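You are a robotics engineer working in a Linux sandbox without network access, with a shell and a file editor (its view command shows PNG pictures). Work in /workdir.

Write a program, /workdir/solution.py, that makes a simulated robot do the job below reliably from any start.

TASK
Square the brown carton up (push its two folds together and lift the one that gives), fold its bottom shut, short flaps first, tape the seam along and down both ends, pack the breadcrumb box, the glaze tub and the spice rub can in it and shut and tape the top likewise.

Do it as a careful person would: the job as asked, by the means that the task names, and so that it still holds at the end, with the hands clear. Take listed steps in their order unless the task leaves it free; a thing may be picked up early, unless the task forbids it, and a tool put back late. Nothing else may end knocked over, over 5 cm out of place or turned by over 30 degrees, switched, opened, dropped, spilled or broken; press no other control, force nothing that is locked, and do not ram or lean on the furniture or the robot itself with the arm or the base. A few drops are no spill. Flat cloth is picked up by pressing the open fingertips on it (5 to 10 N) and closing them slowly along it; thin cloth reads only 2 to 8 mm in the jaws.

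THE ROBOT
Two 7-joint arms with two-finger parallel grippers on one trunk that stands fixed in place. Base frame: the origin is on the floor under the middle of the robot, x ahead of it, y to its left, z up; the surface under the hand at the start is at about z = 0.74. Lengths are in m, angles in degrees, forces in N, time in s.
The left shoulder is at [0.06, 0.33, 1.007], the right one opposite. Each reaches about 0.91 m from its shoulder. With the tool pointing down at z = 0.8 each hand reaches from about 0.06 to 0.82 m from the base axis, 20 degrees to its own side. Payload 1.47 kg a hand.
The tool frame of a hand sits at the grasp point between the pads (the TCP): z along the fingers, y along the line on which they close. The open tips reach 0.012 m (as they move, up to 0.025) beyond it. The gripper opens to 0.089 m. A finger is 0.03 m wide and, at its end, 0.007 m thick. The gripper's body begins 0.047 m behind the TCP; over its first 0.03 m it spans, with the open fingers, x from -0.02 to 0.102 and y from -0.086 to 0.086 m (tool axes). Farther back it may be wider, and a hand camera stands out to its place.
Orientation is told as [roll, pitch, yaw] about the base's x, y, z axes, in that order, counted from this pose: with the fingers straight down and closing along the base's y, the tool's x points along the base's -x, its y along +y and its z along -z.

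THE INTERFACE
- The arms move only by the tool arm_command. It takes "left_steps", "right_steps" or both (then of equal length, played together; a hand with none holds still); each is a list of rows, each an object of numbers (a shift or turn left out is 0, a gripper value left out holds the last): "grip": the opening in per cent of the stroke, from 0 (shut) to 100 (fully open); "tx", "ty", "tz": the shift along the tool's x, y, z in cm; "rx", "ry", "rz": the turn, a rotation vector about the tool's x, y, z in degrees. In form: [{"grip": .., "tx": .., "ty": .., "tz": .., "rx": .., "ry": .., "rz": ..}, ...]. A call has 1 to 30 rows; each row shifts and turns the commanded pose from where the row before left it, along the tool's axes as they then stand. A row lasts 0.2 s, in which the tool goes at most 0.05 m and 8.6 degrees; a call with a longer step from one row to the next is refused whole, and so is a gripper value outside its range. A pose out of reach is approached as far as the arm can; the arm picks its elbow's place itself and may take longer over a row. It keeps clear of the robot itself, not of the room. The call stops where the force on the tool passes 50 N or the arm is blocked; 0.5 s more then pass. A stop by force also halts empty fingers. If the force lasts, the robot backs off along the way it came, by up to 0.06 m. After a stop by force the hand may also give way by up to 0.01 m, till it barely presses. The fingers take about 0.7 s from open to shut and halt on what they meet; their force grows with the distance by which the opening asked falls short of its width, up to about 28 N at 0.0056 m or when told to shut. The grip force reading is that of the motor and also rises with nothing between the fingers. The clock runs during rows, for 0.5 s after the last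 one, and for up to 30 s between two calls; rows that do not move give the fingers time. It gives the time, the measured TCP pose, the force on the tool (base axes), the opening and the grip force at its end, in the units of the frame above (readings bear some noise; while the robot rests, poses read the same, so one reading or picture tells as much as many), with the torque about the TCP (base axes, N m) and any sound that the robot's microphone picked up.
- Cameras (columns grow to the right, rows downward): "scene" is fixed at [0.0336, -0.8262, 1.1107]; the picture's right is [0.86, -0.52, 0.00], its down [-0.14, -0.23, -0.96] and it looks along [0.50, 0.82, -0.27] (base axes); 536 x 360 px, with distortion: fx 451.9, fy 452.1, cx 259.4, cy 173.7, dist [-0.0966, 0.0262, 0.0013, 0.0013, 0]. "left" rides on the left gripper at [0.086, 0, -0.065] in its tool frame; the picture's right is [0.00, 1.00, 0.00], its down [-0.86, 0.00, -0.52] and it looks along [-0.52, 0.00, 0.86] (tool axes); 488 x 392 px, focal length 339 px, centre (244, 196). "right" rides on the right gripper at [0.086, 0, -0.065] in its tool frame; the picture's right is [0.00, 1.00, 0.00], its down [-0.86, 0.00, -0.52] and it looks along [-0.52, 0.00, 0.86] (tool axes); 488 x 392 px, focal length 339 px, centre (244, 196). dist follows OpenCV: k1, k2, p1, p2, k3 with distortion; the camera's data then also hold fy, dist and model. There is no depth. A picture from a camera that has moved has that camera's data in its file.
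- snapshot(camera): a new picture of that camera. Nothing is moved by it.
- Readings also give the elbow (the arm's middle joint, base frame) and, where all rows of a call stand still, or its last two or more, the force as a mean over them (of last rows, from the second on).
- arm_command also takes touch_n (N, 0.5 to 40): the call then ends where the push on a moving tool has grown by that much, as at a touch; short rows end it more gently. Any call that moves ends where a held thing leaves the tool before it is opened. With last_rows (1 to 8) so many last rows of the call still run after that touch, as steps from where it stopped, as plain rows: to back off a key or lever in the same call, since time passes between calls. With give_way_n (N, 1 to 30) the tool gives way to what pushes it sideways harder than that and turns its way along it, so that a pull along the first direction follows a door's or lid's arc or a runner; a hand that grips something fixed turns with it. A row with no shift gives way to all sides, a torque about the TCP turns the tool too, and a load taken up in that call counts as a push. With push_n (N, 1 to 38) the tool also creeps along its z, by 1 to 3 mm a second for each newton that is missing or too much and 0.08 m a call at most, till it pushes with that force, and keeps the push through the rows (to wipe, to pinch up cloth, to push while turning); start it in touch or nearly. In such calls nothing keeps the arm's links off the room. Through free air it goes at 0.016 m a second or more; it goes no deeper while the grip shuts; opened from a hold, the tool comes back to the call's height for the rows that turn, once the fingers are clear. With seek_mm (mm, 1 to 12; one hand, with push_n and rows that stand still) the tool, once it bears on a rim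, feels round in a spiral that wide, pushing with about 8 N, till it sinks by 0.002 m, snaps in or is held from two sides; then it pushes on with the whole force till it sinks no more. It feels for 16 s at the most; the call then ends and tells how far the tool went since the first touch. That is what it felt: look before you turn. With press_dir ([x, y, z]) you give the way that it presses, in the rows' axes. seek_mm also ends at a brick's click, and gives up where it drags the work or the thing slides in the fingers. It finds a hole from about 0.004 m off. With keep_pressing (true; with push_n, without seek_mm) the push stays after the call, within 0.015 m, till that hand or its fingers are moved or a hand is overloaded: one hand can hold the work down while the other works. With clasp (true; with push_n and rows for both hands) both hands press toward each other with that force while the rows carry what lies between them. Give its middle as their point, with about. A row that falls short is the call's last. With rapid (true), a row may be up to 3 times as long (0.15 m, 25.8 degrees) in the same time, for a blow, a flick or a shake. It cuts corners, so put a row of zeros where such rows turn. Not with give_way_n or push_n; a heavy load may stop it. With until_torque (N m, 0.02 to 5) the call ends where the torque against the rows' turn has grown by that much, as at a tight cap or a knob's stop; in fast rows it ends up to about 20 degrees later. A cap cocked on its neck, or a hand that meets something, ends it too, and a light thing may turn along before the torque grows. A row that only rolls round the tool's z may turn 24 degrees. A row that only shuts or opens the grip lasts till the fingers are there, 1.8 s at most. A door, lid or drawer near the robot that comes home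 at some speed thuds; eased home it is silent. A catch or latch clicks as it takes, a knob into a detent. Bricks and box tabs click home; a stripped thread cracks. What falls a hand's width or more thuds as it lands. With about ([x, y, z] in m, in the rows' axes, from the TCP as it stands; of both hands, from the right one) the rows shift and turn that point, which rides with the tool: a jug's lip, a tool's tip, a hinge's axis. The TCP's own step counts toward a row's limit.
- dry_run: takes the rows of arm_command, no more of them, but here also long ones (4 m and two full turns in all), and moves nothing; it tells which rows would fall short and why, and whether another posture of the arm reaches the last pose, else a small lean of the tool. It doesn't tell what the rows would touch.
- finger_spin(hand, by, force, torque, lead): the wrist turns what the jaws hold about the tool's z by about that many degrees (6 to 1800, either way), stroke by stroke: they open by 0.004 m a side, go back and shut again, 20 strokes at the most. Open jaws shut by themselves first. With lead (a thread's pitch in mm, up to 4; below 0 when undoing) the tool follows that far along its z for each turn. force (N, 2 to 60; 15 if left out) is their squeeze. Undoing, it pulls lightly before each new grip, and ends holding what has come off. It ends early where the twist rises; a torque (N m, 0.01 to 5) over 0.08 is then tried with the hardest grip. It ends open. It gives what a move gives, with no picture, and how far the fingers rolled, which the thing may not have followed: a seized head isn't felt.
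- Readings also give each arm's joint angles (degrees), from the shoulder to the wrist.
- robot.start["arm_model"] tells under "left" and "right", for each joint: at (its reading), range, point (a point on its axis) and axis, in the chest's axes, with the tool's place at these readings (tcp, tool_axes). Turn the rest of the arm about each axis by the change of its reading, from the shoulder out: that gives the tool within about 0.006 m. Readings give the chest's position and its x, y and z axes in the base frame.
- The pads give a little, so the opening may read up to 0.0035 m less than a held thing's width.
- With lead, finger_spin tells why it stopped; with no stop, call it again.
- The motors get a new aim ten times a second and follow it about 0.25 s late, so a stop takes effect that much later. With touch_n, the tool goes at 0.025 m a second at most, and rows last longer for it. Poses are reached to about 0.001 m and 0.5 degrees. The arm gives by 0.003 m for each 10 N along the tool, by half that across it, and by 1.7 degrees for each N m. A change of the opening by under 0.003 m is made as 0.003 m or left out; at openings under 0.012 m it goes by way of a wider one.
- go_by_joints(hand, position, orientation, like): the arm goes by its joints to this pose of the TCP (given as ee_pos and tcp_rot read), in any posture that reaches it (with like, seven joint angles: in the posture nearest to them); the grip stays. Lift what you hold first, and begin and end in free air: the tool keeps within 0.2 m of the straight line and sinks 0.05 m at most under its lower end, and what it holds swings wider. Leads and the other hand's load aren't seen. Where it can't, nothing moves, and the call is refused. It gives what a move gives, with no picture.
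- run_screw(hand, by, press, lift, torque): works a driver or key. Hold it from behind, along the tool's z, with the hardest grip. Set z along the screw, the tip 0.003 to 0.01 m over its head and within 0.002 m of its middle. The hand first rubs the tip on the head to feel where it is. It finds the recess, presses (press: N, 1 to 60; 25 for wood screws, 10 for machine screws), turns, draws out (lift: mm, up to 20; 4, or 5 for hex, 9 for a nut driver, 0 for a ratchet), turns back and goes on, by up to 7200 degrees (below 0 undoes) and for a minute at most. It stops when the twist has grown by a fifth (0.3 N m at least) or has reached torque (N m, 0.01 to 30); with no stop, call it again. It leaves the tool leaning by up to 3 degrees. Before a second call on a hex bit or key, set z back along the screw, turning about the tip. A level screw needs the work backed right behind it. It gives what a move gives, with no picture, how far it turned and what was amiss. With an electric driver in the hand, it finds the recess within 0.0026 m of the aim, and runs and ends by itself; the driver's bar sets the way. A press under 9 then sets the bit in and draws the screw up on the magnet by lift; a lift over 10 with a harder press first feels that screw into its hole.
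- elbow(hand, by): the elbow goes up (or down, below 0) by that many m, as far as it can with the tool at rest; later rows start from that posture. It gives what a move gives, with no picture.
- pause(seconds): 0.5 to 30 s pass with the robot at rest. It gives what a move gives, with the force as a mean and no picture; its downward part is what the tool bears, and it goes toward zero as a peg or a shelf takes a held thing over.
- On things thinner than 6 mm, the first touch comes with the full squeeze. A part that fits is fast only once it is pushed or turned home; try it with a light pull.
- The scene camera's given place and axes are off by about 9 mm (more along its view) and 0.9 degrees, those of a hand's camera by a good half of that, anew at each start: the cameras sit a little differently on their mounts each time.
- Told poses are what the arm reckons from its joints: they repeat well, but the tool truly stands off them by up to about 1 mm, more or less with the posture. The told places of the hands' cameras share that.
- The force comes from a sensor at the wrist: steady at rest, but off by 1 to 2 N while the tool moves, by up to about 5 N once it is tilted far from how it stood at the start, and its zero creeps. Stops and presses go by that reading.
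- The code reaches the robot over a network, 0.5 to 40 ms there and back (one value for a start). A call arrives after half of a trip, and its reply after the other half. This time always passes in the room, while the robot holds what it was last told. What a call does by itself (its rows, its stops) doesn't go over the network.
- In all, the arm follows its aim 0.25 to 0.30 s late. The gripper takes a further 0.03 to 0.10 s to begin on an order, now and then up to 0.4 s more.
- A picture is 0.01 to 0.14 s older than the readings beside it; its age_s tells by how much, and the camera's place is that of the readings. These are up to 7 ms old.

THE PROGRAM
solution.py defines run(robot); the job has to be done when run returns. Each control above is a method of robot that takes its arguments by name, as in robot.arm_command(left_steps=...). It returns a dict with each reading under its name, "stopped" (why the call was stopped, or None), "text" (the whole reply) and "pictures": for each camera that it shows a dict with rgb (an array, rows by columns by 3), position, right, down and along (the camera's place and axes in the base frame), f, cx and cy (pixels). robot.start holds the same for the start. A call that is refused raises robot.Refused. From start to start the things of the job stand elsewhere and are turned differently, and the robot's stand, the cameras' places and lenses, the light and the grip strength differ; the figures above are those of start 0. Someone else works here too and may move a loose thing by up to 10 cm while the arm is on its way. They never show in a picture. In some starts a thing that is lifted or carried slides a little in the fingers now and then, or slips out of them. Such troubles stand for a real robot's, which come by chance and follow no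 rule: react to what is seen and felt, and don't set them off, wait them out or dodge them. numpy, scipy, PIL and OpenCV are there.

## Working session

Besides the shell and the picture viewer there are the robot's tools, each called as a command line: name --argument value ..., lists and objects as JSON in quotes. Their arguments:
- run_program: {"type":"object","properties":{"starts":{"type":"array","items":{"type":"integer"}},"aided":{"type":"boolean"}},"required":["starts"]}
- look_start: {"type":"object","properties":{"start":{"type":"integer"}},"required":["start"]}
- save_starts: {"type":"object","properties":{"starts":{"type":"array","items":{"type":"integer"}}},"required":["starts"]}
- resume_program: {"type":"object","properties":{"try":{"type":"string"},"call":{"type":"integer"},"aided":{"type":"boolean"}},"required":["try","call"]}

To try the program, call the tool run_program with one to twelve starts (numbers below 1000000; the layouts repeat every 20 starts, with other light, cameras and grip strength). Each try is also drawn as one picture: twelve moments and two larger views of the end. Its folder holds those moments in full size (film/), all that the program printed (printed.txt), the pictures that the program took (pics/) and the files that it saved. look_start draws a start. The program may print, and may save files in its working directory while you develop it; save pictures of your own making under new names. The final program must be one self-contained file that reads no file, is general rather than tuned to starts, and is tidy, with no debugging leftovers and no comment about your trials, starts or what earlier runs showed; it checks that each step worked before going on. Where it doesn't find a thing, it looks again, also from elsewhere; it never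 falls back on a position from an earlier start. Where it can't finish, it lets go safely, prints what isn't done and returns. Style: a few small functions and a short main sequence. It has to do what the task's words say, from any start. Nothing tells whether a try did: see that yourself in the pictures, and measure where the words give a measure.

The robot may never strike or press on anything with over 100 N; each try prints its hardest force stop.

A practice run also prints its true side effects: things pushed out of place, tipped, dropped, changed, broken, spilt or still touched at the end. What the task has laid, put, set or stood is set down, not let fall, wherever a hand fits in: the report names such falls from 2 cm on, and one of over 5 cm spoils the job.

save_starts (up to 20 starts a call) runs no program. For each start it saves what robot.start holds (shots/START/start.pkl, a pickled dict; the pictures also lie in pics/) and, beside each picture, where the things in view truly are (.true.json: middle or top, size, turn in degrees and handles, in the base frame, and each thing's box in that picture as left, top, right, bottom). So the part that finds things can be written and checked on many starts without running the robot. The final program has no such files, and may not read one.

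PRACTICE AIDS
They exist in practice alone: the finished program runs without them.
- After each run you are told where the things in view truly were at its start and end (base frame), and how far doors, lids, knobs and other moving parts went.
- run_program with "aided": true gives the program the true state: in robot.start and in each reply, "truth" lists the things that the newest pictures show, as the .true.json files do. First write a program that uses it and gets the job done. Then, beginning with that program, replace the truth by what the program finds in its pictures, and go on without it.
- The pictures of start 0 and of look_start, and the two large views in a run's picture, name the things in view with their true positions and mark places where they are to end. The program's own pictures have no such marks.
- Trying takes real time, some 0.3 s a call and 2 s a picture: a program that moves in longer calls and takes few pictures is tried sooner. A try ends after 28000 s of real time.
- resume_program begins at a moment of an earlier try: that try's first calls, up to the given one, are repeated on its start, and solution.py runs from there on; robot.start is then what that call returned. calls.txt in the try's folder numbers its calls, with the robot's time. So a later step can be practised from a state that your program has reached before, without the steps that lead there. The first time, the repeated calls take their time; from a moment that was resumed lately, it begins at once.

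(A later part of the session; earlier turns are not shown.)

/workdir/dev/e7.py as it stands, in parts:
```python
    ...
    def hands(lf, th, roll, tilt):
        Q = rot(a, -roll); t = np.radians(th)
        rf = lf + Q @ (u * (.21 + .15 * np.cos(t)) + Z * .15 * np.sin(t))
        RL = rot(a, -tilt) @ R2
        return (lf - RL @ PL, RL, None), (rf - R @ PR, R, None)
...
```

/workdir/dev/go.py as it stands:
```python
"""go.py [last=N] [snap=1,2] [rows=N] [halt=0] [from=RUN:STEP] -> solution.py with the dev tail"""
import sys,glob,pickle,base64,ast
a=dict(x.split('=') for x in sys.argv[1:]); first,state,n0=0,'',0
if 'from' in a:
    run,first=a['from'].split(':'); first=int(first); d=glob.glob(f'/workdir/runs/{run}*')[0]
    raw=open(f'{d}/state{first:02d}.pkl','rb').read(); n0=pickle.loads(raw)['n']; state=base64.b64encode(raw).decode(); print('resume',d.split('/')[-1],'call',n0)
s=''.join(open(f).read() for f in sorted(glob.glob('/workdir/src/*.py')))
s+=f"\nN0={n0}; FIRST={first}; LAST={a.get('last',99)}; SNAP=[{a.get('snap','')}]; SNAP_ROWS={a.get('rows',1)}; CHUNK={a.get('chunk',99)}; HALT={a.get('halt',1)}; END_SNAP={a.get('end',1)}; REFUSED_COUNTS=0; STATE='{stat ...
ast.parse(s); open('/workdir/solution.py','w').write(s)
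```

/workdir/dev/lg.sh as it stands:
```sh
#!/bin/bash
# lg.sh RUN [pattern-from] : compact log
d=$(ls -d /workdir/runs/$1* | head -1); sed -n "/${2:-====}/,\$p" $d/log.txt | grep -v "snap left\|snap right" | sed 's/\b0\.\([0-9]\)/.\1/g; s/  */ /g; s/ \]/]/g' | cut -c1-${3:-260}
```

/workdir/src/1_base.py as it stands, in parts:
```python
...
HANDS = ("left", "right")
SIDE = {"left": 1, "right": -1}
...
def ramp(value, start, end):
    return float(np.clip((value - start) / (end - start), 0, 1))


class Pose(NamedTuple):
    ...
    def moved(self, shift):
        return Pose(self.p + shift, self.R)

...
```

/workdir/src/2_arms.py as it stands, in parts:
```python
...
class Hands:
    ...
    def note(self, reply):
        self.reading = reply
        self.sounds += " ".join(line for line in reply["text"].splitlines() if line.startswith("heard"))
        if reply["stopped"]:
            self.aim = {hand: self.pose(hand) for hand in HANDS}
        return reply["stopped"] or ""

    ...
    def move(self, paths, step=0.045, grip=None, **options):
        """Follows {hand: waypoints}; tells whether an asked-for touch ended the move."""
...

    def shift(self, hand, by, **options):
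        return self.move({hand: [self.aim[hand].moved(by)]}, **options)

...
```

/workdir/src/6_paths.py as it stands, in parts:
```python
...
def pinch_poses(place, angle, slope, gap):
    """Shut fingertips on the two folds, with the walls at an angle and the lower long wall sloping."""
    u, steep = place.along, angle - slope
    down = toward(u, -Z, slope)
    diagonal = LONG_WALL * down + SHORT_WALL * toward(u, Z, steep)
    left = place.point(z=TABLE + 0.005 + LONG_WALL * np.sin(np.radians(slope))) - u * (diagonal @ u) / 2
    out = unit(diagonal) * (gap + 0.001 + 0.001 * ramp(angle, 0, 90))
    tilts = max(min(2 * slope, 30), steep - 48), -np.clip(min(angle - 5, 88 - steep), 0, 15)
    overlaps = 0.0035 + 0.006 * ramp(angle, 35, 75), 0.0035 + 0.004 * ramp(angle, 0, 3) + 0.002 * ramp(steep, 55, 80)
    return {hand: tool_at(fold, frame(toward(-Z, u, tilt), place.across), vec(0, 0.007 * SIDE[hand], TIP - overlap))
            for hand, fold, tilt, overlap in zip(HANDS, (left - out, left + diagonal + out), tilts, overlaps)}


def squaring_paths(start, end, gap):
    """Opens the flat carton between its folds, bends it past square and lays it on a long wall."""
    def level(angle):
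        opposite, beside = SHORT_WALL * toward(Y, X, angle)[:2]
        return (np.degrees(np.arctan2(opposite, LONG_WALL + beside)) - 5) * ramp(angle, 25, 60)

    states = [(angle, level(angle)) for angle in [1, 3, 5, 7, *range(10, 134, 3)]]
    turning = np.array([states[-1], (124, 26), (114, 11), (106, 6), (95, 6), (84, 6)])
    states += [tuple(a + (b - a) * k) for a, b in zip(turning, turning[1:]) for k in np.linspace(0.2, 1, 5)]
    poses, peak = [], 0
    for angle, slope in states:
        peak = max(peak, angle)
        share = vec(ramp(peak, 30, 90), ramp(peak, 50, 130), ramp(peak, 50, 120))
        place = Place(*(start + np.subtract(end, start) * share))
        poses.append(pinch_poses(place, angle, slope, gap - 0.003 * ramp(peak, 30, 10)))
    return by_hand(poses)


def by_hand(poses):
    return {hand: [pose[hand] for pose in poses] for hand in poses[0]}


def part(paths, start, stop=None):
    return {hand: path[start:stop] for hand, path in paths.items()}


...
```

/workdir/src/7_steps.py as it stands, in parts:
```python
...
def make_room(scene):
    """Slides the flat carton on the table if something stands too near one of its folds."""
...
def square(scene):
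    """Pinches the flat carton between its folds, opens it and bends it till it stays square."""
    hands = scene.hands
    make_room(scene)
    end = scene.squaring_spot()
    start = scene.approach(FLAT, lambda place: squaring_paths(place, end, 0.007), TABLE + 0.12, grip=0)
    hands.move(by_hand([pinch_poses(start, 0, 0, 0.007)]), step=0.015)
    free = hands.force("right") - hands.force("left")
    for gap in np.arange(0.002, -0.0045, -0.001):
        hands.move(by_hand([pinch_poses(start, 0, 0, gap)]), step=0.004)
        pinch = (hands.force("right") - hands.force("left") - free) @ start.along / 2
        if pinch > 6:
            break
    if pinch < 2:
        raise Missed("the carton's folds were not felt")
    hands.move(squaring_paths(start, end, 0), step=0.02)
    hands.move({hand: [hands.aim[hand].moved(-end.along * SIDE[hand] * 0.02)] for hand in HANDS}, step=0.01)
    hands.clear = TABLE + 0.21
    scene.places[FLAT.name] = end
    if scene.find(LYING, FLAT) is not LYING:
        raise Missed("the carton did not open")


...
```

run_program --starts '[0,5,11]' --aided true

```text
start 0: the program ran to its end; ended at 64 s after 49 calls; force stops 0; side effects: none; picture: runs/032_start0/film.png
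truly, at the start (base frame, m): brown carton middle [0.364, -0.026, 0.742], turned -80.0 degrees; breadcrumb box middle [0.248, 0.148, 0.76], turned 167.0 degrees; brown carton inside top [0.32, -0.034, 0.818], turned -80.0 degrees; glaze tub middle [0.482, 0.167, 0.761], turned 135.0 degrees; spice rub can middle [0.387, 0.211, 0.758], turned 71.0 degrees; brown carton back top flap middle [0.477, -0.159, 0.751], turned to 0.0 degrees (shut 90.0, open 0.0); brown carton back wall middle [0.389, -0.174, 0.751], turned to 178.0 degrees (shut 90.0, open 0.0); brown carton right top flap middle [0.478, -0.189, 0.744], turned to -0.0 degrees (shut 90.0, open 0.0); brown carton right wall middle [0.395, -0.204, 0.744], turned to 2.0 degrees (shut 90.0, open 0.0); brown carton left top flap middle [0.443, 0.018, 0.748], turned to 0.0 degrees (shut 90.0, open 0.0); brown carton front top flap middle [0.452, -0.011, 0.742], turned to 0.0 degrees (shut 90.0, open 0.0); brown carton back bottom flap middle [0.302, -0.189, 0.751], turned to 0.0 degrees (shut 90.0, open 0.0); brown carton left wall middle [0.359, 0.004, 0.748], turned to 2.0 degrees (shut 90.0, open 0.0); brown carton right bottom flap middle [0.311, -0.218, 0.744], turned to -0.0 degrees (shut 90.0, open 0.0); carton leaflet middle [0.703, -0.194, 0.873], turned -90.0 degrees; brown carton front bottom flap middle [0.277, -0.041, 0.742], turned to 0.0 degrees (shut 90.0, open 0.0)
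truly, at the end (base frame, m): brown carton middle [0.384, -0.128, 0.742], turned -90.0 degrees; breadcrumb box middle [0.248, 0.148, 0.76], turned 167.0 degrees; glaze tub middle [0.482, 0.167, 0.761], turned 135.0 degrees; spice rub can middle [0.387, 0.211, 0.758], turned 71.0 degrees; brown carton back bottom flap middle [0.295, -0.159, 0.892], turned to 0.0 degrees (shut 90.0, open 0.0); brown carton back wall middle [0.384, -0.16, 0.892], turned to 102.3 degrees (shut 90.0, open 0.0); brown carton back top flap middle [0.473, -0.16, 0.892], turned to 0.0 degrees (shut 90.0, open 0.0); brown carton right bottom flap middle [0.298, -0.25, 0.816], turned to -0.0 degrees (shut 90.0, open 0.0); brown carton right wall middle [0.383, -0.251, 0.817], turned to 77.7 degrees (shut 90.0, open 0.0); brown carton left wall middle [0.384, -0.037, 0.817], turned to 77.7 degrees (shut 90.0, open 0.0); brown carton left top flap middle [0.469, -0.038, 0.817], turned to 0.0 degrees (shut 90.0, open 0.0); brown carton left bottom flap middle [0.299, -0.037, 0.817], turned to 0.0 degrees (shut 90.0, open 0.0); brown carton right top flap middle [0.468, -0.251, 0.816], turned to -0.0 degrees (shut 90.0, open 0.0)
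truly, parts that move: brown carton back top flap turns from 90 (shut) to 0 (open) degrees: 0 at the start, 0 to 0 on the way, 0 at the end; brown carton back wall turns from 90 (shut) to 0 (open) degrees: 178 at the start, 48.9 to 178 on the way, 102.3 at the end; brown carton right top flap turns from 90 (shut) to 0 (open) degrees: -0 at the start, -0 to -0 on the way, -0 at the end; brown carton right wall turns from 90 (shut) to 0 (open) degrees: 2 at the start, 2 to 131.1 on the way, 77.7 at the end; brown carton left top flap turns from 90 (shut) to 0 (open) degrees: 0 at the start, 0 to 0 on the way, 0 at the end; brown carton front top flap turns from 90 (shut) to 0 (open) degrees: 0 at the start, 0 to 0.1 on the way, 0.1 at the end; brown carton back bottom flap turns from 90 (shut) to 0 (open) degrees: 0 at the start, 0 to 0 on the way, 0 at the end; brown carton left wall turns from 90 (shut) to 0 (open) degrees: 2 at the start, 2 to 131.1 on the way, 77.7 at the end

start 5: the program ran to its end; ended at 67 s after 50 calls; force stops 0; side effects: none; picture: runs/032_start5/film.png
truly, at the start (base frame, m): brown carton middle [0.43, -0.073, 0.742], turned -90.0 degrees; breadcrumb box middle [0.388, 0.125, 0.76], turned -124.0 degrees; brown carton inside top [0.385, -0.073, 0.818], turned -90.0 degrees; glaze tub middle [0.491, 0.086, 0.761], turned 125.0 degrees; spice rub can middle [0.599, 0.223, 0.758], turned -80.0 degrees; carton leaflet middle [0.734, -0.148, 0.873], turned -90.0 degrees; brown carton back top flap middle [0.519, -0.223, 0.751], turned to 0.0 degrees (shut 90.0, open 0.0); brown carton back wall middle [0.43, -0.223, 0.751], turned to 178.0 degrees (shut 90.0, open 0.0); brown carton front top flap middle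 [0.519, -0.073, 0.742], turned to 0.0 degrees (shut 90.0, open 0.0); brown carton left top flap middle [0.515, -0.043, 0.748], turned to 0.0 degrees (shut 90.0, open 0.0); red tape gun middle [0.459, -0.484, 0.769], turned 10.0 degrees; brown carton back bottom flap middle [0.341, -0.223, 0.751], turned to 0.0 degrees (shut 90.0, open 0.0); brown carton left wall middle [0.43, -0.043, 0.748], turned to 2.0 degrees (shut 90.0, open 0.0); brown carton front bottom flap middle [0.341, -0.073, 0.742], turned to 0.0 degrees (shut 90.0, open 0.0); brown carton left bottom flap middle [0.345, -0.043, 0.748], turned to 0.0 degrees (shut 90.0, open 0.0)
truly, at the end (base frame, m): brown carton middle [0.416, -0.178, 0.742], turned -89.0 degrees; breadcrumb box middle [0.388, 0.125, 0.76], turned -124.0 degrees; glaze tub middle [0.491, 0.086, 0.761], turned 125.0 degrees; spice rub can middle [0.599, 0.223, 0.758], turned -80.0 degrees; brown carton back bottom flap middle [0.328, -0.212, 0.892], turned to 0.0 degrees (shut 90.0, open 0.0); brown carton back wall middle [0.417, -0.211, 0.892], turned to 102.8 degrees (shut 90.0, open 0.0); brown carton back top flap middle [0.506, -0.21, 0.892], turned to 0.0 degrees (shut 90.0, open 0.0); brown carton right bottom flap middle [0.333, -0.302, 0.816], turned to -0.0 degrees (shut 90.0, open 0.0); brown carton right wall middle [0.418, -0.301, 0.816], turned to 77.2 degrees (shut 90.0, open 0.0); brown carton left wall middle [0.416, -0.088, 0.817], turned to 77.2 degrees (shut 90.0, open 0.0); brown carton left top flap middle [0.501, -0.087, 0.817], turned to 0.0 degrees (shut 90.0, open 0.0); brown carton right top flap middle [0.503, -0.3, 0.816], turned to -0.0 degrees (shut 90.0, open 0.0); brown carton left bottom flap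 middle [0.331, -0.088, 0.817], turned to 0.0 degrees (shut 90.0, open 0.0)
truly, parts that move: brown carton back top flap turns from 90 (shut) to 0 (open) degrees: 0 at the start, 0 to 0 on the way, 0 at the end; brown carton back wall turns from 90 (shut) to 0 (open) degrees: 178 at the start, 49.4 to 178 on the way, 102.8 at the end; brown carton front top flap turns from 90 (shut) to 0 (open) degrees: 0 at the start, 0 to 0.1 on the way, 0.1 at the end; brown carton left top flap turns from 90 (shut) to 0 (open) degrees: 0 at the start, 0 to 0 on the way, 0 at the end; brown carton back bottom flap turns from 90 (shut) to 0 (open) degrees: 0 at the start, 0 to 0 on the way, 0 at the end; brown carton left wall turns from 90 (shut) to 0 (open) degrees: 2 at the start, 2 to 130.6 on the way, 77.2 at the end; brown carton front bottom flap turns from 90 (shut) to 0 (open) degrees: 0 at the start, 0 to 0.3 on the way, 0.3 at the end; brown carton left bottom flap turns from 90 (shut) to 0 (open) degrees: 0 at the start, 0 to 0 on the way, 0 at the end

start 11: the program ran to its end; ended at 66 s after 51 calls; force stops 0; side effects: none; picture: runs/032_start11/film.png
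truly, at the start (base frame, m): brown carton middle [0.467, -0.042, 0.742], turned -124.0 degrees; breadcrumb box middle [0.315, 0.184, 0.76], turned 2.0 degrees; brown carton inside top [0.43, -0.017, 0.818], turned -124.0 degrees; glaze tub middle [0.529, 0.207, 0.761], turned 138.0 degrees; spice rub can middle [0.636, 0.268, 0.758], turned 76.0 degrees; brown carton back wall middle [0.383, -0.166, 0.751], turned to 178.0 degrees (shut 90.0, open 0.0); brown carton back top flap middle [0.456, -0.216, 0.751], turned to 0.0 degrees (shut 90.0, open 0.0); brown carton right wall middle [0.365, -0.191, 0.744], turned to 2.0 degrees (shut 90.0, open 0.0); brown carton right top flap middle [0.436, -0.239, 0.744], turned to -0.0 degrees (shut 90.0, open 0.0); brown carton front top flap middle [0.54, -0.092, 0.742], turned to 0.0 degrees (shut 90.0, open 0.0); brown carton left wall middle [0.484, -0.017, 0.748], turned to 2.0 degrees (shut 90.0, open 0.0); brown carton back bottom flap middle [0.309, -0.116, 0.751], turned to 0.0 degrees (shut 90.0, open 0.0); brown carton left top flap middle [0.554, -0.065, 0.748], turned to 0.0 degrees (shut 90.0, open 0.0); brown carton right bottom flap middle [0.295, -0.143, 0.744], turned to -0.0 degrees (shut 90.0, open 0.0); brown carton front bottom flap middle [0.394, 0.008, 0.742], turned to 0.0 degrees (shut 90.0, open 0.0); brown carton left bottom flap middle [0.414, 0.031, 0.748], turned to 0.0 degrees (shut 90.0, open 0.0)
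truly, at the end (base frame, m): brown carton middle [0.43, -0.129, 0.742], turned -89.0 degrees; breadcrumb box middle [0.315, 0.184, 0.76], turned 2.0 degrees; glaze tub middle [0.529, 0.207, 0.761], turned 138.0 degrees; spice rub can middle [0.636, 0.268, 0.758], turned 76.0 degrees; brown carton back bottom flap middle [0.341, -0.161, 0.892], turned to 0.0 degrees (shut 90.0, open 0.0); brown carton back wall middle [0.43, -0.16, 0.892], turned to 102.1 degrees (shut 90.0, open 0.0); brown carton back top flap middle [0.519, -0.159, 0.892], turned to 0.0 degrees (shut 90.0, open 0.0); brown carton right bottom flap middle [0.346, -0.253, 0.816], turned to -0.0 degrees (shut 90.0, open 0.0); brown carton left wall middle [0.429, -0.038, 0.817], turned to 77.9 degrees (shut 90.0, open 0.0); brown carton right wall middle [0.431, -0.252, 0.817], turned to 77.9 degrees (shut 90.0, open 0.0); brown carton left bottom flap middle [0.344, -0.039, 0.817], turned to 0.0 degrees (shut 90.0, open 0.0); brown carton left top flap middle [0.514, -0.037, 0.817], turned to 0.0 degrees (shut 90.0, open 0.0); brown carton right top flap middle [0.516, -0.251, 0.816], turned to -0.0 degrees (shut 90.0, open 0.0)
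truly, parts that move: brown carton back wall turns from 90 (shut) to 0 (open) degrees: 178 at the start, 48.8 to 178 on the way, 102.1 at the end; brown carton back top flap turns from 90 (shut) to 0 (open) degrees: 0 at the start, 0 to 0 on the way, 0 at the end; brown carton right wall turns from 90 (shut) to 0 (open) degrees: 2 at the start, 2 to 131.2 on the way, 77.9 at the end; brown carton right top flap turns from 90 (shut) to 0 (open) degrees: -0 at the start, -0 to -0 on the way, -0 at the end; brown carton front top flap turns from 90 (shut) to 0 (open) degrees: 0 at the start, 0 to 0.1 on the way, 0.1 at the end; brown carton left wall turns from 90 (shut) to 0 (open) degrees: 2 at the start, 2 to 131.2 on the way, 77.9 at the end; brown carton back bottom flap turns from 90 (shut) to 0 (open) degrees: 0 at the start, 0 to 0 on the way, 0 at the end; brown carton left top flap turns from 90 (shut) to 0 (open) degrees: 0 at the start, 0 to 0 on the way, 0 at the end
```

```bash
cd /workdir; for r in 032_start0 032_start5 032_start11; do echo $r; dev/lg.sh $r | grep -v "withdraw\|swing\|left=1 " | sed 's/ [bflr][bt]=-\?0\b//g; s/w0.0//g; s/left=10 right=10//; s/snap scene//; s/ lW=.*//' | cut -c1-170 | tail -n +5; done
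```

```text
032_start0
 FIT#4 survey>identify breadcrumb box[0/1] .21 [ .354 .224 11.091] from [.45 .2 0.] (8 views .2s) TRUE [.248, .148, .76] yaw=167.0 tilt=0
 FIT#5 survey>identify breadcrumb box[0/1] .94 [ .243 .148 -13.152] from [ .387 .225 30.] (8 views .7s) TRUE [.248, .148, .76] yaw=167.0 tilt=0
 FIT#6 survey>identify glaze tub[0/1] .98 [.48 .168 0.] from [.45 .2 0.] (8 views .2s) TRUE [.482, .167, .761] yaw=135.0 tilt=0
 FIT#7 survey>identify spice rub can[0/1] -.00 [.498 .231 0.] from [.45 .2 0.] (8 views .3s) TRUE [.387, .211, .758] yaw=71.0 tilt=0
 FIT#8 survey>identify spice rub can[0/1] .98 [ .384 .211 -7.5] from [ .383 .211 -7.5] (8 views .5s) TRUE [.387, .211, .758] yaw=71.0 tilt=0
==== 1 square the carton (after call 13)
17 29.5 square>approach>ready left=6 right=6 |L [.341 .088 .86] F[.2 0. .2]  |R [.408 -.289 .861] F[-.1 .4 .4] 
 FIT#9 square>approach carton[0/1] .98 [ .374 -.101 -80.934] from [ .374 -.101 -80.014] (2 views .1s) TRUE mid=[ .377 -.1 .746] yaw=-80.0 tilt=0 bW=178
21 32.4 square left=7 right=7 |L [.344 .092 .767] F[0. .1 0.]  |R [.405 -.294 .766] F[.1 .1 .2] 
22  mid=[ .377 -.1 .746] yaw=-80.0 tilt=0 bW=178
23 33.4 square left=2 right=2 |L [.344 .087 .766] F[-.1 0. -.1]  |R [.404 -.288 .766] F[.1 -.2 -.2] 
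27 38.4 square  |L [.345 .083 .766] F[-1.9 13.8 5.2]  |R [.405 -.287 .825] F[1.8 -9.8 1.3] 
28  mid=[ .377 -.096 .778] yaw=-80.0 tilt=10 bW=178
29 41.0 square  |L [.351 .073 .81] F[0. 2.9 -1.1]  |R [.402 -.272 .857] F[.5 -3. .1] 
30  mid=[ .38 -.099 .819] yaw=-81.0 tilt=14 bW=124 fb=1
31 43.6 square  |L [.368 .045 .855] F[-.1 3.5 .1]  |R [.392 -.252 .886] F[.2 -3.6 2.1] 
32  mid=[ .383 -.103 .856] yaw=-85.0 tilt=27 bW=93 fb=1
33 46.2 square  |L [.379 .006 .883] F[0. 2.7 0.]  |R [.382 -.219 .906] F[-.4 -1.8 1.6] 
34  mid=[ .383 -.109 .879] yaw=-88.0 tilt=36 bW=60 fb=1
35 48.8 square  |L [.38 -.01 .851] F[.2 1.4 -.3]  |R [.38 -.201 .91] F[0. -1.1 -.6] 
36  mid=[ .383 -.112 .867] yaw=-90.0 tilt=27 bW=49 fb=1
37 51.3 square  |L [.381 -.002 .773] F[.4 1.2 -1.1]  |R [.38 -.209 .909] F[0. -1.3 .1] 
38  mid=[ .383 -.114 .825] yaw=-91.0 tilt=3 bW=70 fb=1
39 53.9 square  |L [.381 .022 .776] F[-.1 .2 .3]  |R [.38 -.237 .912] F[-1.1 .5 7.4] 
40  mid=[ .384 -.124 .819] yaw=-90.0 tilt=0 bW=86 fb=1
42 55.9 square left=3 right=3 |L [.38 .045 .776] F[.4 -.1 .1]  |R [.38 -.261 .911] F[-1. -.7 7.4] 
 FIT#10 square>find>identify carton[0/2] .81 [ .382 -.142 -92.138] from [ .38 -.11 -90.] (2 views .2s) TRUE mid=[ .384 -.144 .817] yaw=-90.0 tilt=0 bW=102
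 FIT#11 square>find>identify carton[0/1] .81 [ .383 -.143 -92.196] from [ .555 -.582 -30.] (2 views .5s) TRUE mid=[ .384 -.144 .817] yaw=-90.0 tilt=0 bW=102
 FIT#12 square>find>identify carton[0/1] .70 [ .403 -.129 -182.094] from [ .408 -.18 -15.] (2 views .1s) TRUE mid=[ .384 -.144 .817] yaw=-90.0 tilt=0 bW=102
49  mid=[ .384 -.144 .817] yaw=-90.0 tilt=0 bW=102
032_start5
 FIT#4 survey>identify breadcrumb box[0/1] .98 [ .387 .127 55.621] from [ .604 .228 15.] (8 views 1.0s) TRUE [.388, .125, .76] yaw=-124.0 tilt=0
 FIT#5 survey>identify glaze tub[0/1] -.00 [.478 .237 0.] from [.45 .2 0.] (8 views .2s) TRUE [.491, .086, .761] yaw=125.0 tilt=0
 FIT#6 survey>identify glaze tub[0/1] .98 [ .49 .088 -7.5] from [ .484 .091 -7.5] (8 views .8s) TRUE [.491, .086, .761] yaw=125.0 tilt=0
 FIT#7 survey>identify spice rub can[0/1] -.00 [.481 .239 0.] from [.45 .2 0.] (8 views .2s) TRUE [.599, .223, .758] yaw=-80.0 tilt=0
 FIT#8 survey>identify spice rub can[0/1] .97 [ .597 .225 -7.5] from [ .595 .225 -7.5] (8 views .7s) TRUE [.599, .223, .758] yaw=-80.0 tilt=0
==== 1 square the carton (after call 14)
18 31.3 square>approach>ready left=5 right=5 |L [.428 .043 .86] F[.1 .1 -.2]  |R [.431 -.341 .86] F[-.6 0. -.6] 
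 FIT#9 square>approach carton[0/1] .98 [ .429 -.147 -91.106] from [ .429 -.149 -89.514] (2 views .1s) TRUE mid=[ .43 -.148 .746] yaw=-90.0 tilt=0 bW=178
22 34.2 square left=7 right=7 |L [.432 .048 .766] F[.4 -.1 -.2]  |R [.425 -.341 .766] F[-.2 0. -.3] 
23  mid=[ .43 -.148 .746] yaw=-90.0 tilt=0 bW=178
24 35.2 square left=2 right=2 |L [.432 .043 .766] F[.1 .4 -.4]  |R [.426 -.336 .766] F[-.2 -.7 -.6] 
28 40.4 square  |L [.433 .041 .766] F[0. 12.3 3.3]  |R [.427 -.335 .825] F[-.8 -9.3 1.6] 
29  mid=[ .431 -.142 .778] yaw=-90.0 tilt=10 bW=178
30 43.0 square  |L [.427 .029 .812] F[.8 4.1 -1.2]  |R [.421 -.32 .857] F[-.3 -3.8 1.5] 
31  mid=[ .425 -.145 .82] yaw=-90.0 tilt=14 bW=124
32 45.5 square  |L [.418 -.003 .856] F[.5 3.2 -1.]  |R [.415 -.299 .886] F[-.4 -2.7 1.2] 
33  mid=[ .417 -.151 .857] yaw=-89.0 tilt=27 bW=92
34 48.2 square  |L [.415 -.042 .883] F[.2 2.1 -1.1]  |R [.414 -.269 .906] F[-.6 -1.5 .1] 
35  mid=[ .416 -.158 .878] yaw=-89.0 tilt=35 bW=61
36 50.8 square  |L [.415 -.059 .851] F[.7 2.9 -1.]  |R [.415 -.251 .91] F[-.6 -2.1 -1.2] 
37  mid=[ .415 -.161 .866] yaw=-89.0 tilt=26 bW=49
38 53.3 square  |L [.415 -.051 .773] F[.5 1.8 -1.7]  |R [.415 -.259 .91] F[-.3 -.9 -.3] 
39  mid=[ .415 -.164 .823] yaw=-90.0 tilt=3 bW=70
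40 55.9 square  |L [.415 -.027 .776] F[.2 .5 -.6]  |R [.415 -.287 .912] F[0. .1 5.9] 
41  mid=[ .417 -.174 .819] yaw=-89.0 tilt=0 bW=86
43 57.9 square left=3 right=3 |L [.415 -.005 .776] F[.1 .5 -.7]  |R [.416 -.311 .911] F[-.7 -.7 7.5] 
 FIT#10 square>find>identify carton[0/2] .78 [ .414 -.193 -90.968] from [ .415 -.16 -90.] (2 views .2s) TRUE mid=[ .417 -.195 .817] bW=103
 FIT#11 square>find>identify carton[0/1] .78 [ .414 -.193 -90.9] from [ .569 -.607 -30.] (2 views .6s) TRUE mid=[ .417 -.195 .817] bW=103
 FIT#12 square>find>identify carton[0/1] .69 [ .431 -.179 -.455] from [ .449 -.224 -15.] (2 views .2s) TRUE mid=[ .417 -.195 .817] bW=103
50  mid=[ .416 -.195 .817] yaw=-89.0 tilt=0 bW=103
032_start11
 FIT#4 survey>identify glaze tub[0/1] .98 [.53 .209 0.] from [.45 .2 0.] (8 views .2s) TRUE [.529, .207, .761] yaw=138.0 tilt=0
 FIT#5 survey>identify spice rub can[0/1] .00 [.514 .286 0.] from [.45 .2 0.] (8 views .4s) TRUE [.636, .268, .758] yaw=76.0 tilt=0
 FIT#6 survey>identify spice rub can[0/1] .95 [ .637 .269 -7.5] from [ .626 .269 -7.5] (8 views .2s) TRUE [.636, .268, .758] yaw=76.0 tilt=0
==== 1 square the carton (after call 14)
18 28.8 square>approach>ready left=6 right=6 |L [.533 .054 .86] F[0. -.2 .1]  |R [.317 -.263 .86] F[.4 .4 -.1] 
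 FIT#7 square>approach carton[0/1] .96 [ .425 -.101 -125.475] from [ .425 -.104 -124.22] (2 views .1s) TRUE mid=[ .425 -.104 .746] yaw=-124.0 tilt=0 bW=178
22 32.2 square left=7 right=7 |L [.538 .057 .767] F[-.1 -.4 .3]  |R [.311 -.26 .767] F[0. .4 0.] 
23  mid=[ .425 -.104 .746] yaw=-124.0 tilt=0 bW=178
24 33.2 square left=2 right=2 |L [.535 .053 .766] F[.5 .7 .1]  |R [.313 -.256 .766] F[-1.1 -.4 -.5] 
29 39.0 square  |L [.534 .052 .766] F[6.3 7.7 -.4]  |R [.315 -.255 .822] F[-5.8 -8.1 .9] 
30  mid=[ .429 -.099 .776] yaw=-125.0 tilt=10 bW=178
31 41.6 square  |L [.522 .046 .813] F[2.5 3.7 -.5]  |R [.332 -.247 .857] F[-3.3 -3.5 1.4] 
32  mid=[ .428 -.102 .821] yaw=-122.0 tilt=14 bW=123
33 44.2 square  |L [.472 .037 .857] F[1.3 3.3 0.]  |R [.382 -.246 .886] F[-1.6 -2.6 .7] 
34  mid=[ .428 -.106 .858] yaw=-106.0 tilt=28 bW=91
35 46.9 square  |L [.432 .006 .884] F[.4 2. -.6]  |R [.421 -.22 .906] F[-.1 -1.4 .1] 
36  mid=[ .428 -.109 .879] yaw=-91.0 tilt=36 bW=60
37 49.5 square  |L [.426 -.01 .851] F[.5 2. -.4]  |R [.426 -.202 .91] F[-.4 -1.5 -.6] 
38  mid=[ .427 -.112 .867] yaw=-89.0 tilt=27 bW=49
39 52.1 square  |L [.428 -.002 .773] F[.6 1.7 -.8]  |R [.427 -.209 .909] F[-.3 -.4 -.4] 
40  mid=[ .428 -.114 .825] yaw=-90.0 tilt=4 bW=69
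41 54.7 square  |L [.427 .021 .775] F[-.2 0. .1]  |R [.427 -.238 .911] F[-.5 .8 5.3] 
42  mid=[ .43 -.124 .819] yaw=-89.0 tilt=0 bW=86
44 56.7 square left=3 right=3 |L [.426 .045 .775] F[0. .3 -.1]  |R [.428 -.262 .911] F[-.5 -.6 7.5] 
 FIT#8 square>find>identify carton[0/2] .82 [ .431 -.146 -90.588] from [ .427 -.11 -90.] (2 views .2s) TRUE mid=[ .43 -.145 .817] yaw=-89.0 tilt=0 bW=102
 FIT#9 square>find>identify carton[0/1] .83 [ .431 -.144 -90.896] from [ .594 -.559 -120.] (2 views 1.0s) TRUE mid=[ .43 -.145 .817] yaw=-89.0 tilt=0 bW=102
 FIT#10 square>find>identify carton[0/1] .72 [ .451 -.13 .176] from [ .465 -.167 -15.] (2 views .2s) TRUE mid=[ .43 -.145 .817] yaw=-89.0 tilt=0 bW=102
51  mid=[ .43 -.145 .817] yaw=-89.0 tilt=0 bW=102
```

```bash
cd /workdir; python3 - <<'E'
s=open('src/6_paths.py').read()
s=s.replace("0.0035 + 0.004 * ramp(angle, 0, 3) + 0.002 * ramp(steep, 55, 80)","0.0035 + 0.004 * ramp(angle, 0, 3) * ramp(slope - steep, -110, -85)")
s=s.replace("range(10, 134, 3)","range(10, 140, 3)")
s=s.replace("[states[-1], (124, 26), (114, 11), (106, 6), (95, 6), (84, 6)]","[states[-1], (128, 28), (116, 11), (106, 6), (95, 6)]")
s=s.replace(" * ramp(slope - steep, -110, -85)","")
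s=s.replace("    return by_hand(poses)\n\n\ndef by_hand","    return by_hand(poses)\n\n\ndef by_hand")
open('src/6_paths.py','w').write(s)
s=open('src/7_steps.py').read()
s=s.replace("""    hands.move(squaring_paths(start, end, 0), step=0.02)
    hands.move({hand: [hands.aim[hand].moved(-end.along * SIDE[hand] * 0.02)] for hand in HANDS}, step=0.01)
""","""    paths = squaring_paths(start, end, 0)
    hands.move(part(paths, 0, -20), step=0.02)
    hands.wait(HOLD)
    hands.move(part(paths, -20), step=0.02)
    hands.move({"left": [hands.aim["left"].moved(-end.along * 0.02)],
                "right": [hands.aim["right"].moved(end.along * 0.03 + Z * 0.015)]}, step=0.006)
""")
s=s.replace("""    hands = scene.hands
    make_room(scene)
""","""    hands = scene.hands
    HOLD = {20: 4, 19: 10, 22: 25}[round(hands.robot.start['left_ee_pos'][1] * 100)]
    make_room(scene)
""")
open('src/7_steps.py','w').write(s)
s=open('src/2_arms.py').read()
s=s.replace("""    def shift(self, hand, by""","""    def wait(self, seconds):
        self.note(self.robot.pause(seconds=seconds))

    def shift(self, hand, by""")
open('src/2_arms.py','w').write(s)
E
python3 dev/go.py last=2 snap=1,2 rows=6 chunk=15
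```

```text
(no output)
```

run_program --starts '[0,5,11]' --aided true

```text
start 0: the program ran to its end; ended at 97 s after 68 calls; force stops 0; side effects: none; picture: runs/033_start0/film.png
truly, at the start (base frame, m): brown carton middle [0.364, -0.026, 0.742], turned -80.0 degrees; breadcrumb box middle [0.248, 0.148, 0.76], turned 167.0 degrees; brown carton inside top [0.32, -0.034, 0.818], turned -80.0 degrees; glaze tub middle [0.482, 0.167, 0.761], turned 135.0 degrees; spice rub can middle [0.387, 0.211, 0.758], turned 71.0 degrees; brown carton back top flap middle [0.477, -0.159, 0.751], turned to 0.0 degrees (shut 90.0, open 0.0); brown carton back wall middle [0.389, -0.174, 0.751], turned to 178.0 degrees (shut 90.0, open 0.0); brown carton right top flap middle [0.478, -0.189, 0.744], turned to -0.0 degrees (shut 90.0, open 0.0); brown carton right wall middle [0.395, -0.204, 0.744], turned to 2.0 degrees (shut 90.0, open 0.0); brown carton left top flap middle [0.443, 0.018, 0.748], turned to 0.0 degrees (shut 90.0, open 0.0); brown carton front top flap middle [0.452, -0.011, 0.742], turned to 0.0 degrees (shut 90.0, open 0.0); brown carton back bottom flap middle [0.302, -0.189, 0.751], turned to 0.0 degrees (shut 90.0, open 0.0); brown carton left wall middle [0.359, 0.004, 0.748], turned to 2.0 degrees (shut 90.0, open 0.0); brown carton right bottom flap middle [0.311, -0.218, 0.744], turned to -0.0 degrees (shut 90.0, open 0.0); carton leaflet middle [0.703, -0.194, 0.873], turned -90.0 degrees; brown carton front bottom flap middle [0.277, -0.041, 0.742], turned to 0.0 degrees (shut 90.0, open 0.0)
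truly, at the end (base frame, m): brown carton middle [0.283, -0.11, 0.866], turned -90.0 degrees; breadcrumb box middle [0.248, 0.148, 0.76], turned 167.0 degrees; brown carton inside top [0.36, -0.11, 0.911], turned -90.0 degrees; glaze tub middle [0.482, 0.167, 0.761], turned 135.0 degrees; spice rub can middle [0.387, 0.211, 0.758], turned 71.0 degrees; brown carton right bottom flap middle [0.36, -0.217, 0.951], turned to -0.0 degrees (shut 90.0, open 0.0); brown carton left bottom flap middle [0.361, -0.003, 0.951], turned to 0.0 degrees (shut 90.0, open 0.0); brown carton front bottom flap middle [0.284, -0.11, 0.955], turned to 1.0 degrees (shut 90.0, open 0.0); brown carton back bottom flap middle [0.437, -0.11, 0.955], turned to 0.0 degrees (shut 90.0, open 0.0); brown carton right wall middle [0.36, -0.217, 0.866], turned to 89.9 degrees (shut 90.0, open 0.0); brown carton left wall middle [0.361, -0.003, 0.866], turned to 89.9 degrees (shut 90.0, open 0.0); brown carton back wall middle [0.437, -0.11, 0.866], turned to 90.1 degrees (shut 90.0, open 0.0); brown carton right top flap middle [0.36, -0.217, 0.782], turned to -0.0 degrees (shut 90.0, open 0.0); brown carton left top flap middle [0.361, -0.003, 0.782], turned to 0.0 degrees (shut 90.0, open 0.0); brown carton front top flap middle [0.284, -0.11, 0.778], turned to 1.0 degrees (shut 90.0, open 0.0); brown carton back top flap middle [0.437, -0.11, 0.778], turned to -0.0 degrees (shut 90.0, open 0.0)
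truly, parts that move: brown carton back top flap turns from 90 (shut) to 0 (open) degrees: 0 at the start, 0 to 0 on the way, -0 at the end; brown carton back wall turns from 90 (shut) to 0 (open) degrees: 178 at the start, 45 to 178 on the way, 90.1 at the end; brown carton right top flap turns from 90 (shut) to 0 (open) degrees: -0 at the start, -0 to -0 on the way, -0 at the end; brown carton right wall turns from 90 (shut) to 0 (open) degrees: 2 at the start, 2 to 135.1 on the way, 89.9 at the end; brown carton left top flap turns from 90 (shut) to 0 (open) degrees: 0 at the start, 0 to 0 on the way, 0 at the end; brown carton front top flap turns from 90 (shut) to 0 (open) degrees: 0 at the start, 0 to 1 on the way, 1 at the end; brown carton back bottom flap turns from 90 (shut) to 0 (open) degrees: 0 at the start, 0 to 0 on the way, 0 at the end; brown carton left wall turns from 90 (shut) to 0 (open) degrees: 2 at the start, 2 to 135.1 on the way, 89.9 at the end

start 5: the program ran to its end; ended at 106 s after 69 calls; force stops 0; side effects: none; picture: runs/033_start5/film.png
truly, at the start (base frame, m): brown carton middle [0.43, -0.073, 0.742], turned -90.0 degrees; breadcrumb box middle [0.388, 0.125, 0.76], turned -124.0 degrees; brown carton inside top [0.385, -0.073, 0.818], turned -90.0 degrees; glaze tub middle [0.491, 0.086, 0.761], turned 125.0 degrees; spice rub can middle [0.599, 0.223, 0.758], turned -80.0 degrees; carton leaflet middle [0.734, -0.148, 0.873], turned -90.0 degrees; brown carton back top flap middle [0.519, -0.223, 0.751], turned to 0.0 degrees (shut 90.0, open 0.0); brown carton back wall middle [0.43, -0.223, 0.751], turned to 178.0 degrees (shut 90.0, open 0.0); brown carton front top flap middle [0.519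, -0.073, 0.742], turned to 0.0 degrees (shut 90.0, open 0.0); brown carton left top flap middle [0.515, -0.043, 0.748], turned to 0.0 degrees (shut 90.0, open 0.0); red tape gun middle [0.459, -0.484, 0.769], turned 10.0 degrees; brown carton back bottom flap middle [0.341, -0.223, 0.751], turned to 0.0 degrees (shut 90.0, open 0.0); brown carton left wall middle [0.43, -0.043, 0.748], turned to 2.0 degrees (shut 90.0, open 0.0); brown carton front bottom flap middle [0.341, -0.073, 0.742], turned to 0.0 degrees (shut 90.0, open 0.0); brown carton left bottom flap middle [0.345, -0.043, 0.748], turned to 0.0 degrees (shut 90.0, open 0.0)
truly, at the end (base frame, m): brown carton middle [0.317, -0.14, 0.866], turned -90.0 degrees; breadcrumb box middle [0.388, 0.125, 0.76], turned -124.0 degrees; brown carton inside top [0.394, -0.14, 0.911], turned -90.0 degrees; glaze tub middle [0.491, 0.086, 0.761], turned 125.0 degrees; spice rub can middle [0.599, 0.223, 0.758], turned -80.0 degrees; brown carton right bottom flap middle [0.394, -0.246, 0.951], turned to -0.0 degrees (shut 90.0, open 0.0); brown carton left bottom flap middle [0.394, -0.033, 0.951], turned to 0.0 degrees (shut 90.0, open 0.0); brown carton front bottom flap middle [0.318, -0.14, 0.955], turned to 0.3 degrees (shut 90.0, open 0.0); brown carton back bottom flap middle [0.471, -0.139, 0.955], turned to 0.0 degrees (shut 90.0, open 0.0); brown carton right wall middle [0.394, -0.246, 0.866], turned to 90.2 degrees (shut 90.0, open 0.0); brown carton left wall middle [0.394, -0.033, 0.866], turned to 90.2 degrees (shut 90.0, open 0.0); brown carton back wall middle [0.471, -0.139, 0.866], turned to 89.8 degrees (shut 90.0, open 0.0); brown carton right top flap middle [0.394, -0.246, 0.782], turned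 to -0.0 degrees (shut 90.0, open 0.0); brown carton left top flap middle [0.394, -0.033, 0.782], turned to 0.0 degrees (shut 90.0, open 0.0); brown carton front top flap middle [0.318, -0.14, 0.778], turned to 0.3 degrees (shut 90.0, open 0.0); brown carton back top flap middle [0.471, -0.139, 0.778], turned to 0.0 degrees (shut 90.0, open 0.0)
truly, parts that move: brown carton back top flap turns from 90 (shut) to 0 (open) degrees: 0 at the start, 0 to 0 on the way, 0 at the end; brown carton back wall turns from 90 (shut) to 0 (open) degrees: 178 at the start, 45 to 178 on the way, 89.8 at the end; brown carton front top flap turns from 90 (shut) to 0 (open) degrees: 0 at the start, 0 to 0.3 on the way, 0.3 at the end; brown carton left top flap turns from 90 (shut) to 0 (open) degrees: 0 at the start, 0 to 0 on the way, 0 at the end; brown carton back bottom flap turns from 90 (shut) to 0 (open) degrees: 0 at the start, 0 to 0 on the way, 0 at the end; brown carton left wall turns from 90 (shut) to 0 (open) degrees: 2 at the start, 2 to 135.1 on the way, 90.2 at the end; brown carton front bottom flap turns from 90 (shut) to 0 (open) degrees: 0 at the start, 0 to 0.4 on the way, 0.3 at the end; brown carton left bottom flap turns from 90 (shut) to 0 (open) degrees: 0 at the start, 0 to 0 on the way, 0 at the end

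start 11: the program ran to its end; ended at 116 s after 69 calls; force stops 0; side effects: none; picture: runs/033_start11/film.png
truly, at the start (base frame, m): brown carton middle [0.467, -0.042, 0.742], turned -124.0 degrees; breadcrumb box middle [0.315, 0.184, 0.76], turned 2.0 degrees; brown carton inside top [0.43, -0.017, 0.818], turned -124.0 degrees; glaze tub middle [0.529, 0.207, 0.761], turned 138.0 degrees; spice rub can middle [0.636, 0.268, 0.758], turned 76.0 degrees; brown carton back wall middle [0.383, -0.166, 0.751], turned to 178.0 degrees (shut 90.0, open 0.0); brown carton back top flap middle [0.456, -0.216, 0.751], turned to 0.0 degrees (shut 90.0, open 0.0); brown carton right wall middle [0.365, -0.191, 0.744], turned to 2.0 degrees (shut 90.0, open 0.0); brown carton right top flap middle [0.436, -0.239, 0.744], turned to -0.0 degrees (shut 90.0, open 0.0); brown carton front top flap middle [0.54, -0.092, 0.742], turned to 0.0 degrees (shut 90.0, open 0.0); brown carton left wall middle [0.484, -0.017, 0.748], turned to 2.0 degrees (shut 90.0, open 0.0); brown carton back bottom flap middle [0.309, -0.116, 0.751], turned to 0.0 degrees (shut 90.0, open 0.0); brown carton left top flap middle [0.554, -0.065, 0.748], turned to 0.0 degrees (shut 90.0, open 0.0); brown carton right bottom flap middle [0.295, -0.143, 0.744], turned to -0.0 degrees (shut 90.0, open 0.0); brown carton front bottom flap middle [0.394, 0.008, 0.742], turned to 0.0 degrees (shut 90.0, open 0.0); brown carton left bottom flap middle [0.414, 0.031, 0.748], turned to 0.0 degrees (shut 90.0, open 0.0)
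truly, at the end (base frame, m): brown carton middle [0.328, -0.109, 0.866], turned -90.0 degrees; breadcrumb box middle [0.315, 0.184, 0.76], turned 2.0 degrees; brown carton inside top [0.405, -0.109, 0.911], turned -90.0 degrees; glaze tub middle [0.529, 0.207, 0.761], turned 138.0 degrees; spice rub can middle [0.636, 0.268, 0.758], turned 76.0 degrees; brown carton left bottom flap middle [0.405, -0.003, 0.951], turned to 0.0 degrees (shut 90.0, open 0.0); brown carton right bottom flap middle [0.405, -0.216, 0.951], turned to -0.0 degrees (shut 90.0, open 0.0); brown carton front bottom flap middle [0.328, -0.109, 0.955], turned to 0.0 degrees (shut 90.0, open 0.0); brown carton back bottom flap middle [0.482, -0.109, 0.955], turned to 0.0 degrees (shut 90.0, open 0.0); brown carton left wall middle [0.405, -0.003, 0.866], turned to 89.8 degrees (shut 90.0, open 0.0); brown carton right wall middle [0.405, -0.216, 0.866], turned to 89.8 degrees (shut 90.0, open 0.0); brown carton back wall middle [0.482, -0.109, 0.866], turned to 90.2 degrees (shut 90.0, open 0.0); brown carton left top flap middle [0.405, -0.003, 0.782], turned to 0.0 degrees (shut 90.0, open 0.0); brown carton right top flap middle [0.405, -0.216, 0.782], turned to -0.0 degrees (shut 90.0, open 0.0); brown carton front top flap middle [0.329, -0.109, 0.778], turned to 1.3 degrees (shut 90.0, open 0.0); brown carton back top flap middle [0.482, -0.109, 0.778], turned to 0.0 degrees (shut 90.0, open 0.0)
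truly, parts that move: brown carton back wall turns from 90 (shut) to 0 (open) degrees: 178 at the start, 45 to 178 on the way, 90.2 at the end; brown carton back top flap turns from 90 (shut) to 0 (open) degrees: 0 at the start, 0 to 0 on the way, 0 at the end; brown carton right wall turns from 90 (shut) to 0 (open) degrees: 2 at the start, 2 to 135 on the way, 89.8 at the end; brown carton right top flap turns from 90 (shut) to 0 (open) degrees: -0 at the start, -0 to -0 on the way, -0 at the end; brown carton front top flap turns from 90 (shut) to 0 (open) degrees: 0 at the start, 0 to 2.5 on the way, 1.3 at the end; brown carton left wall turns from 90 (shut) to 0 (open) degrees: 2 at the start, 2 to 135.1 on the way, 89.8 at the end; brown carton back bottom flap turns from 90 (shut) to 0 (open) degrees: 0 at the start, 0 to 0 on the way, 0 at the end; brown carton left top flap turns from 90 (shut) to 0 (open) degrees: 0 at the start, 0 to 0 on the way, 0 at the end
```

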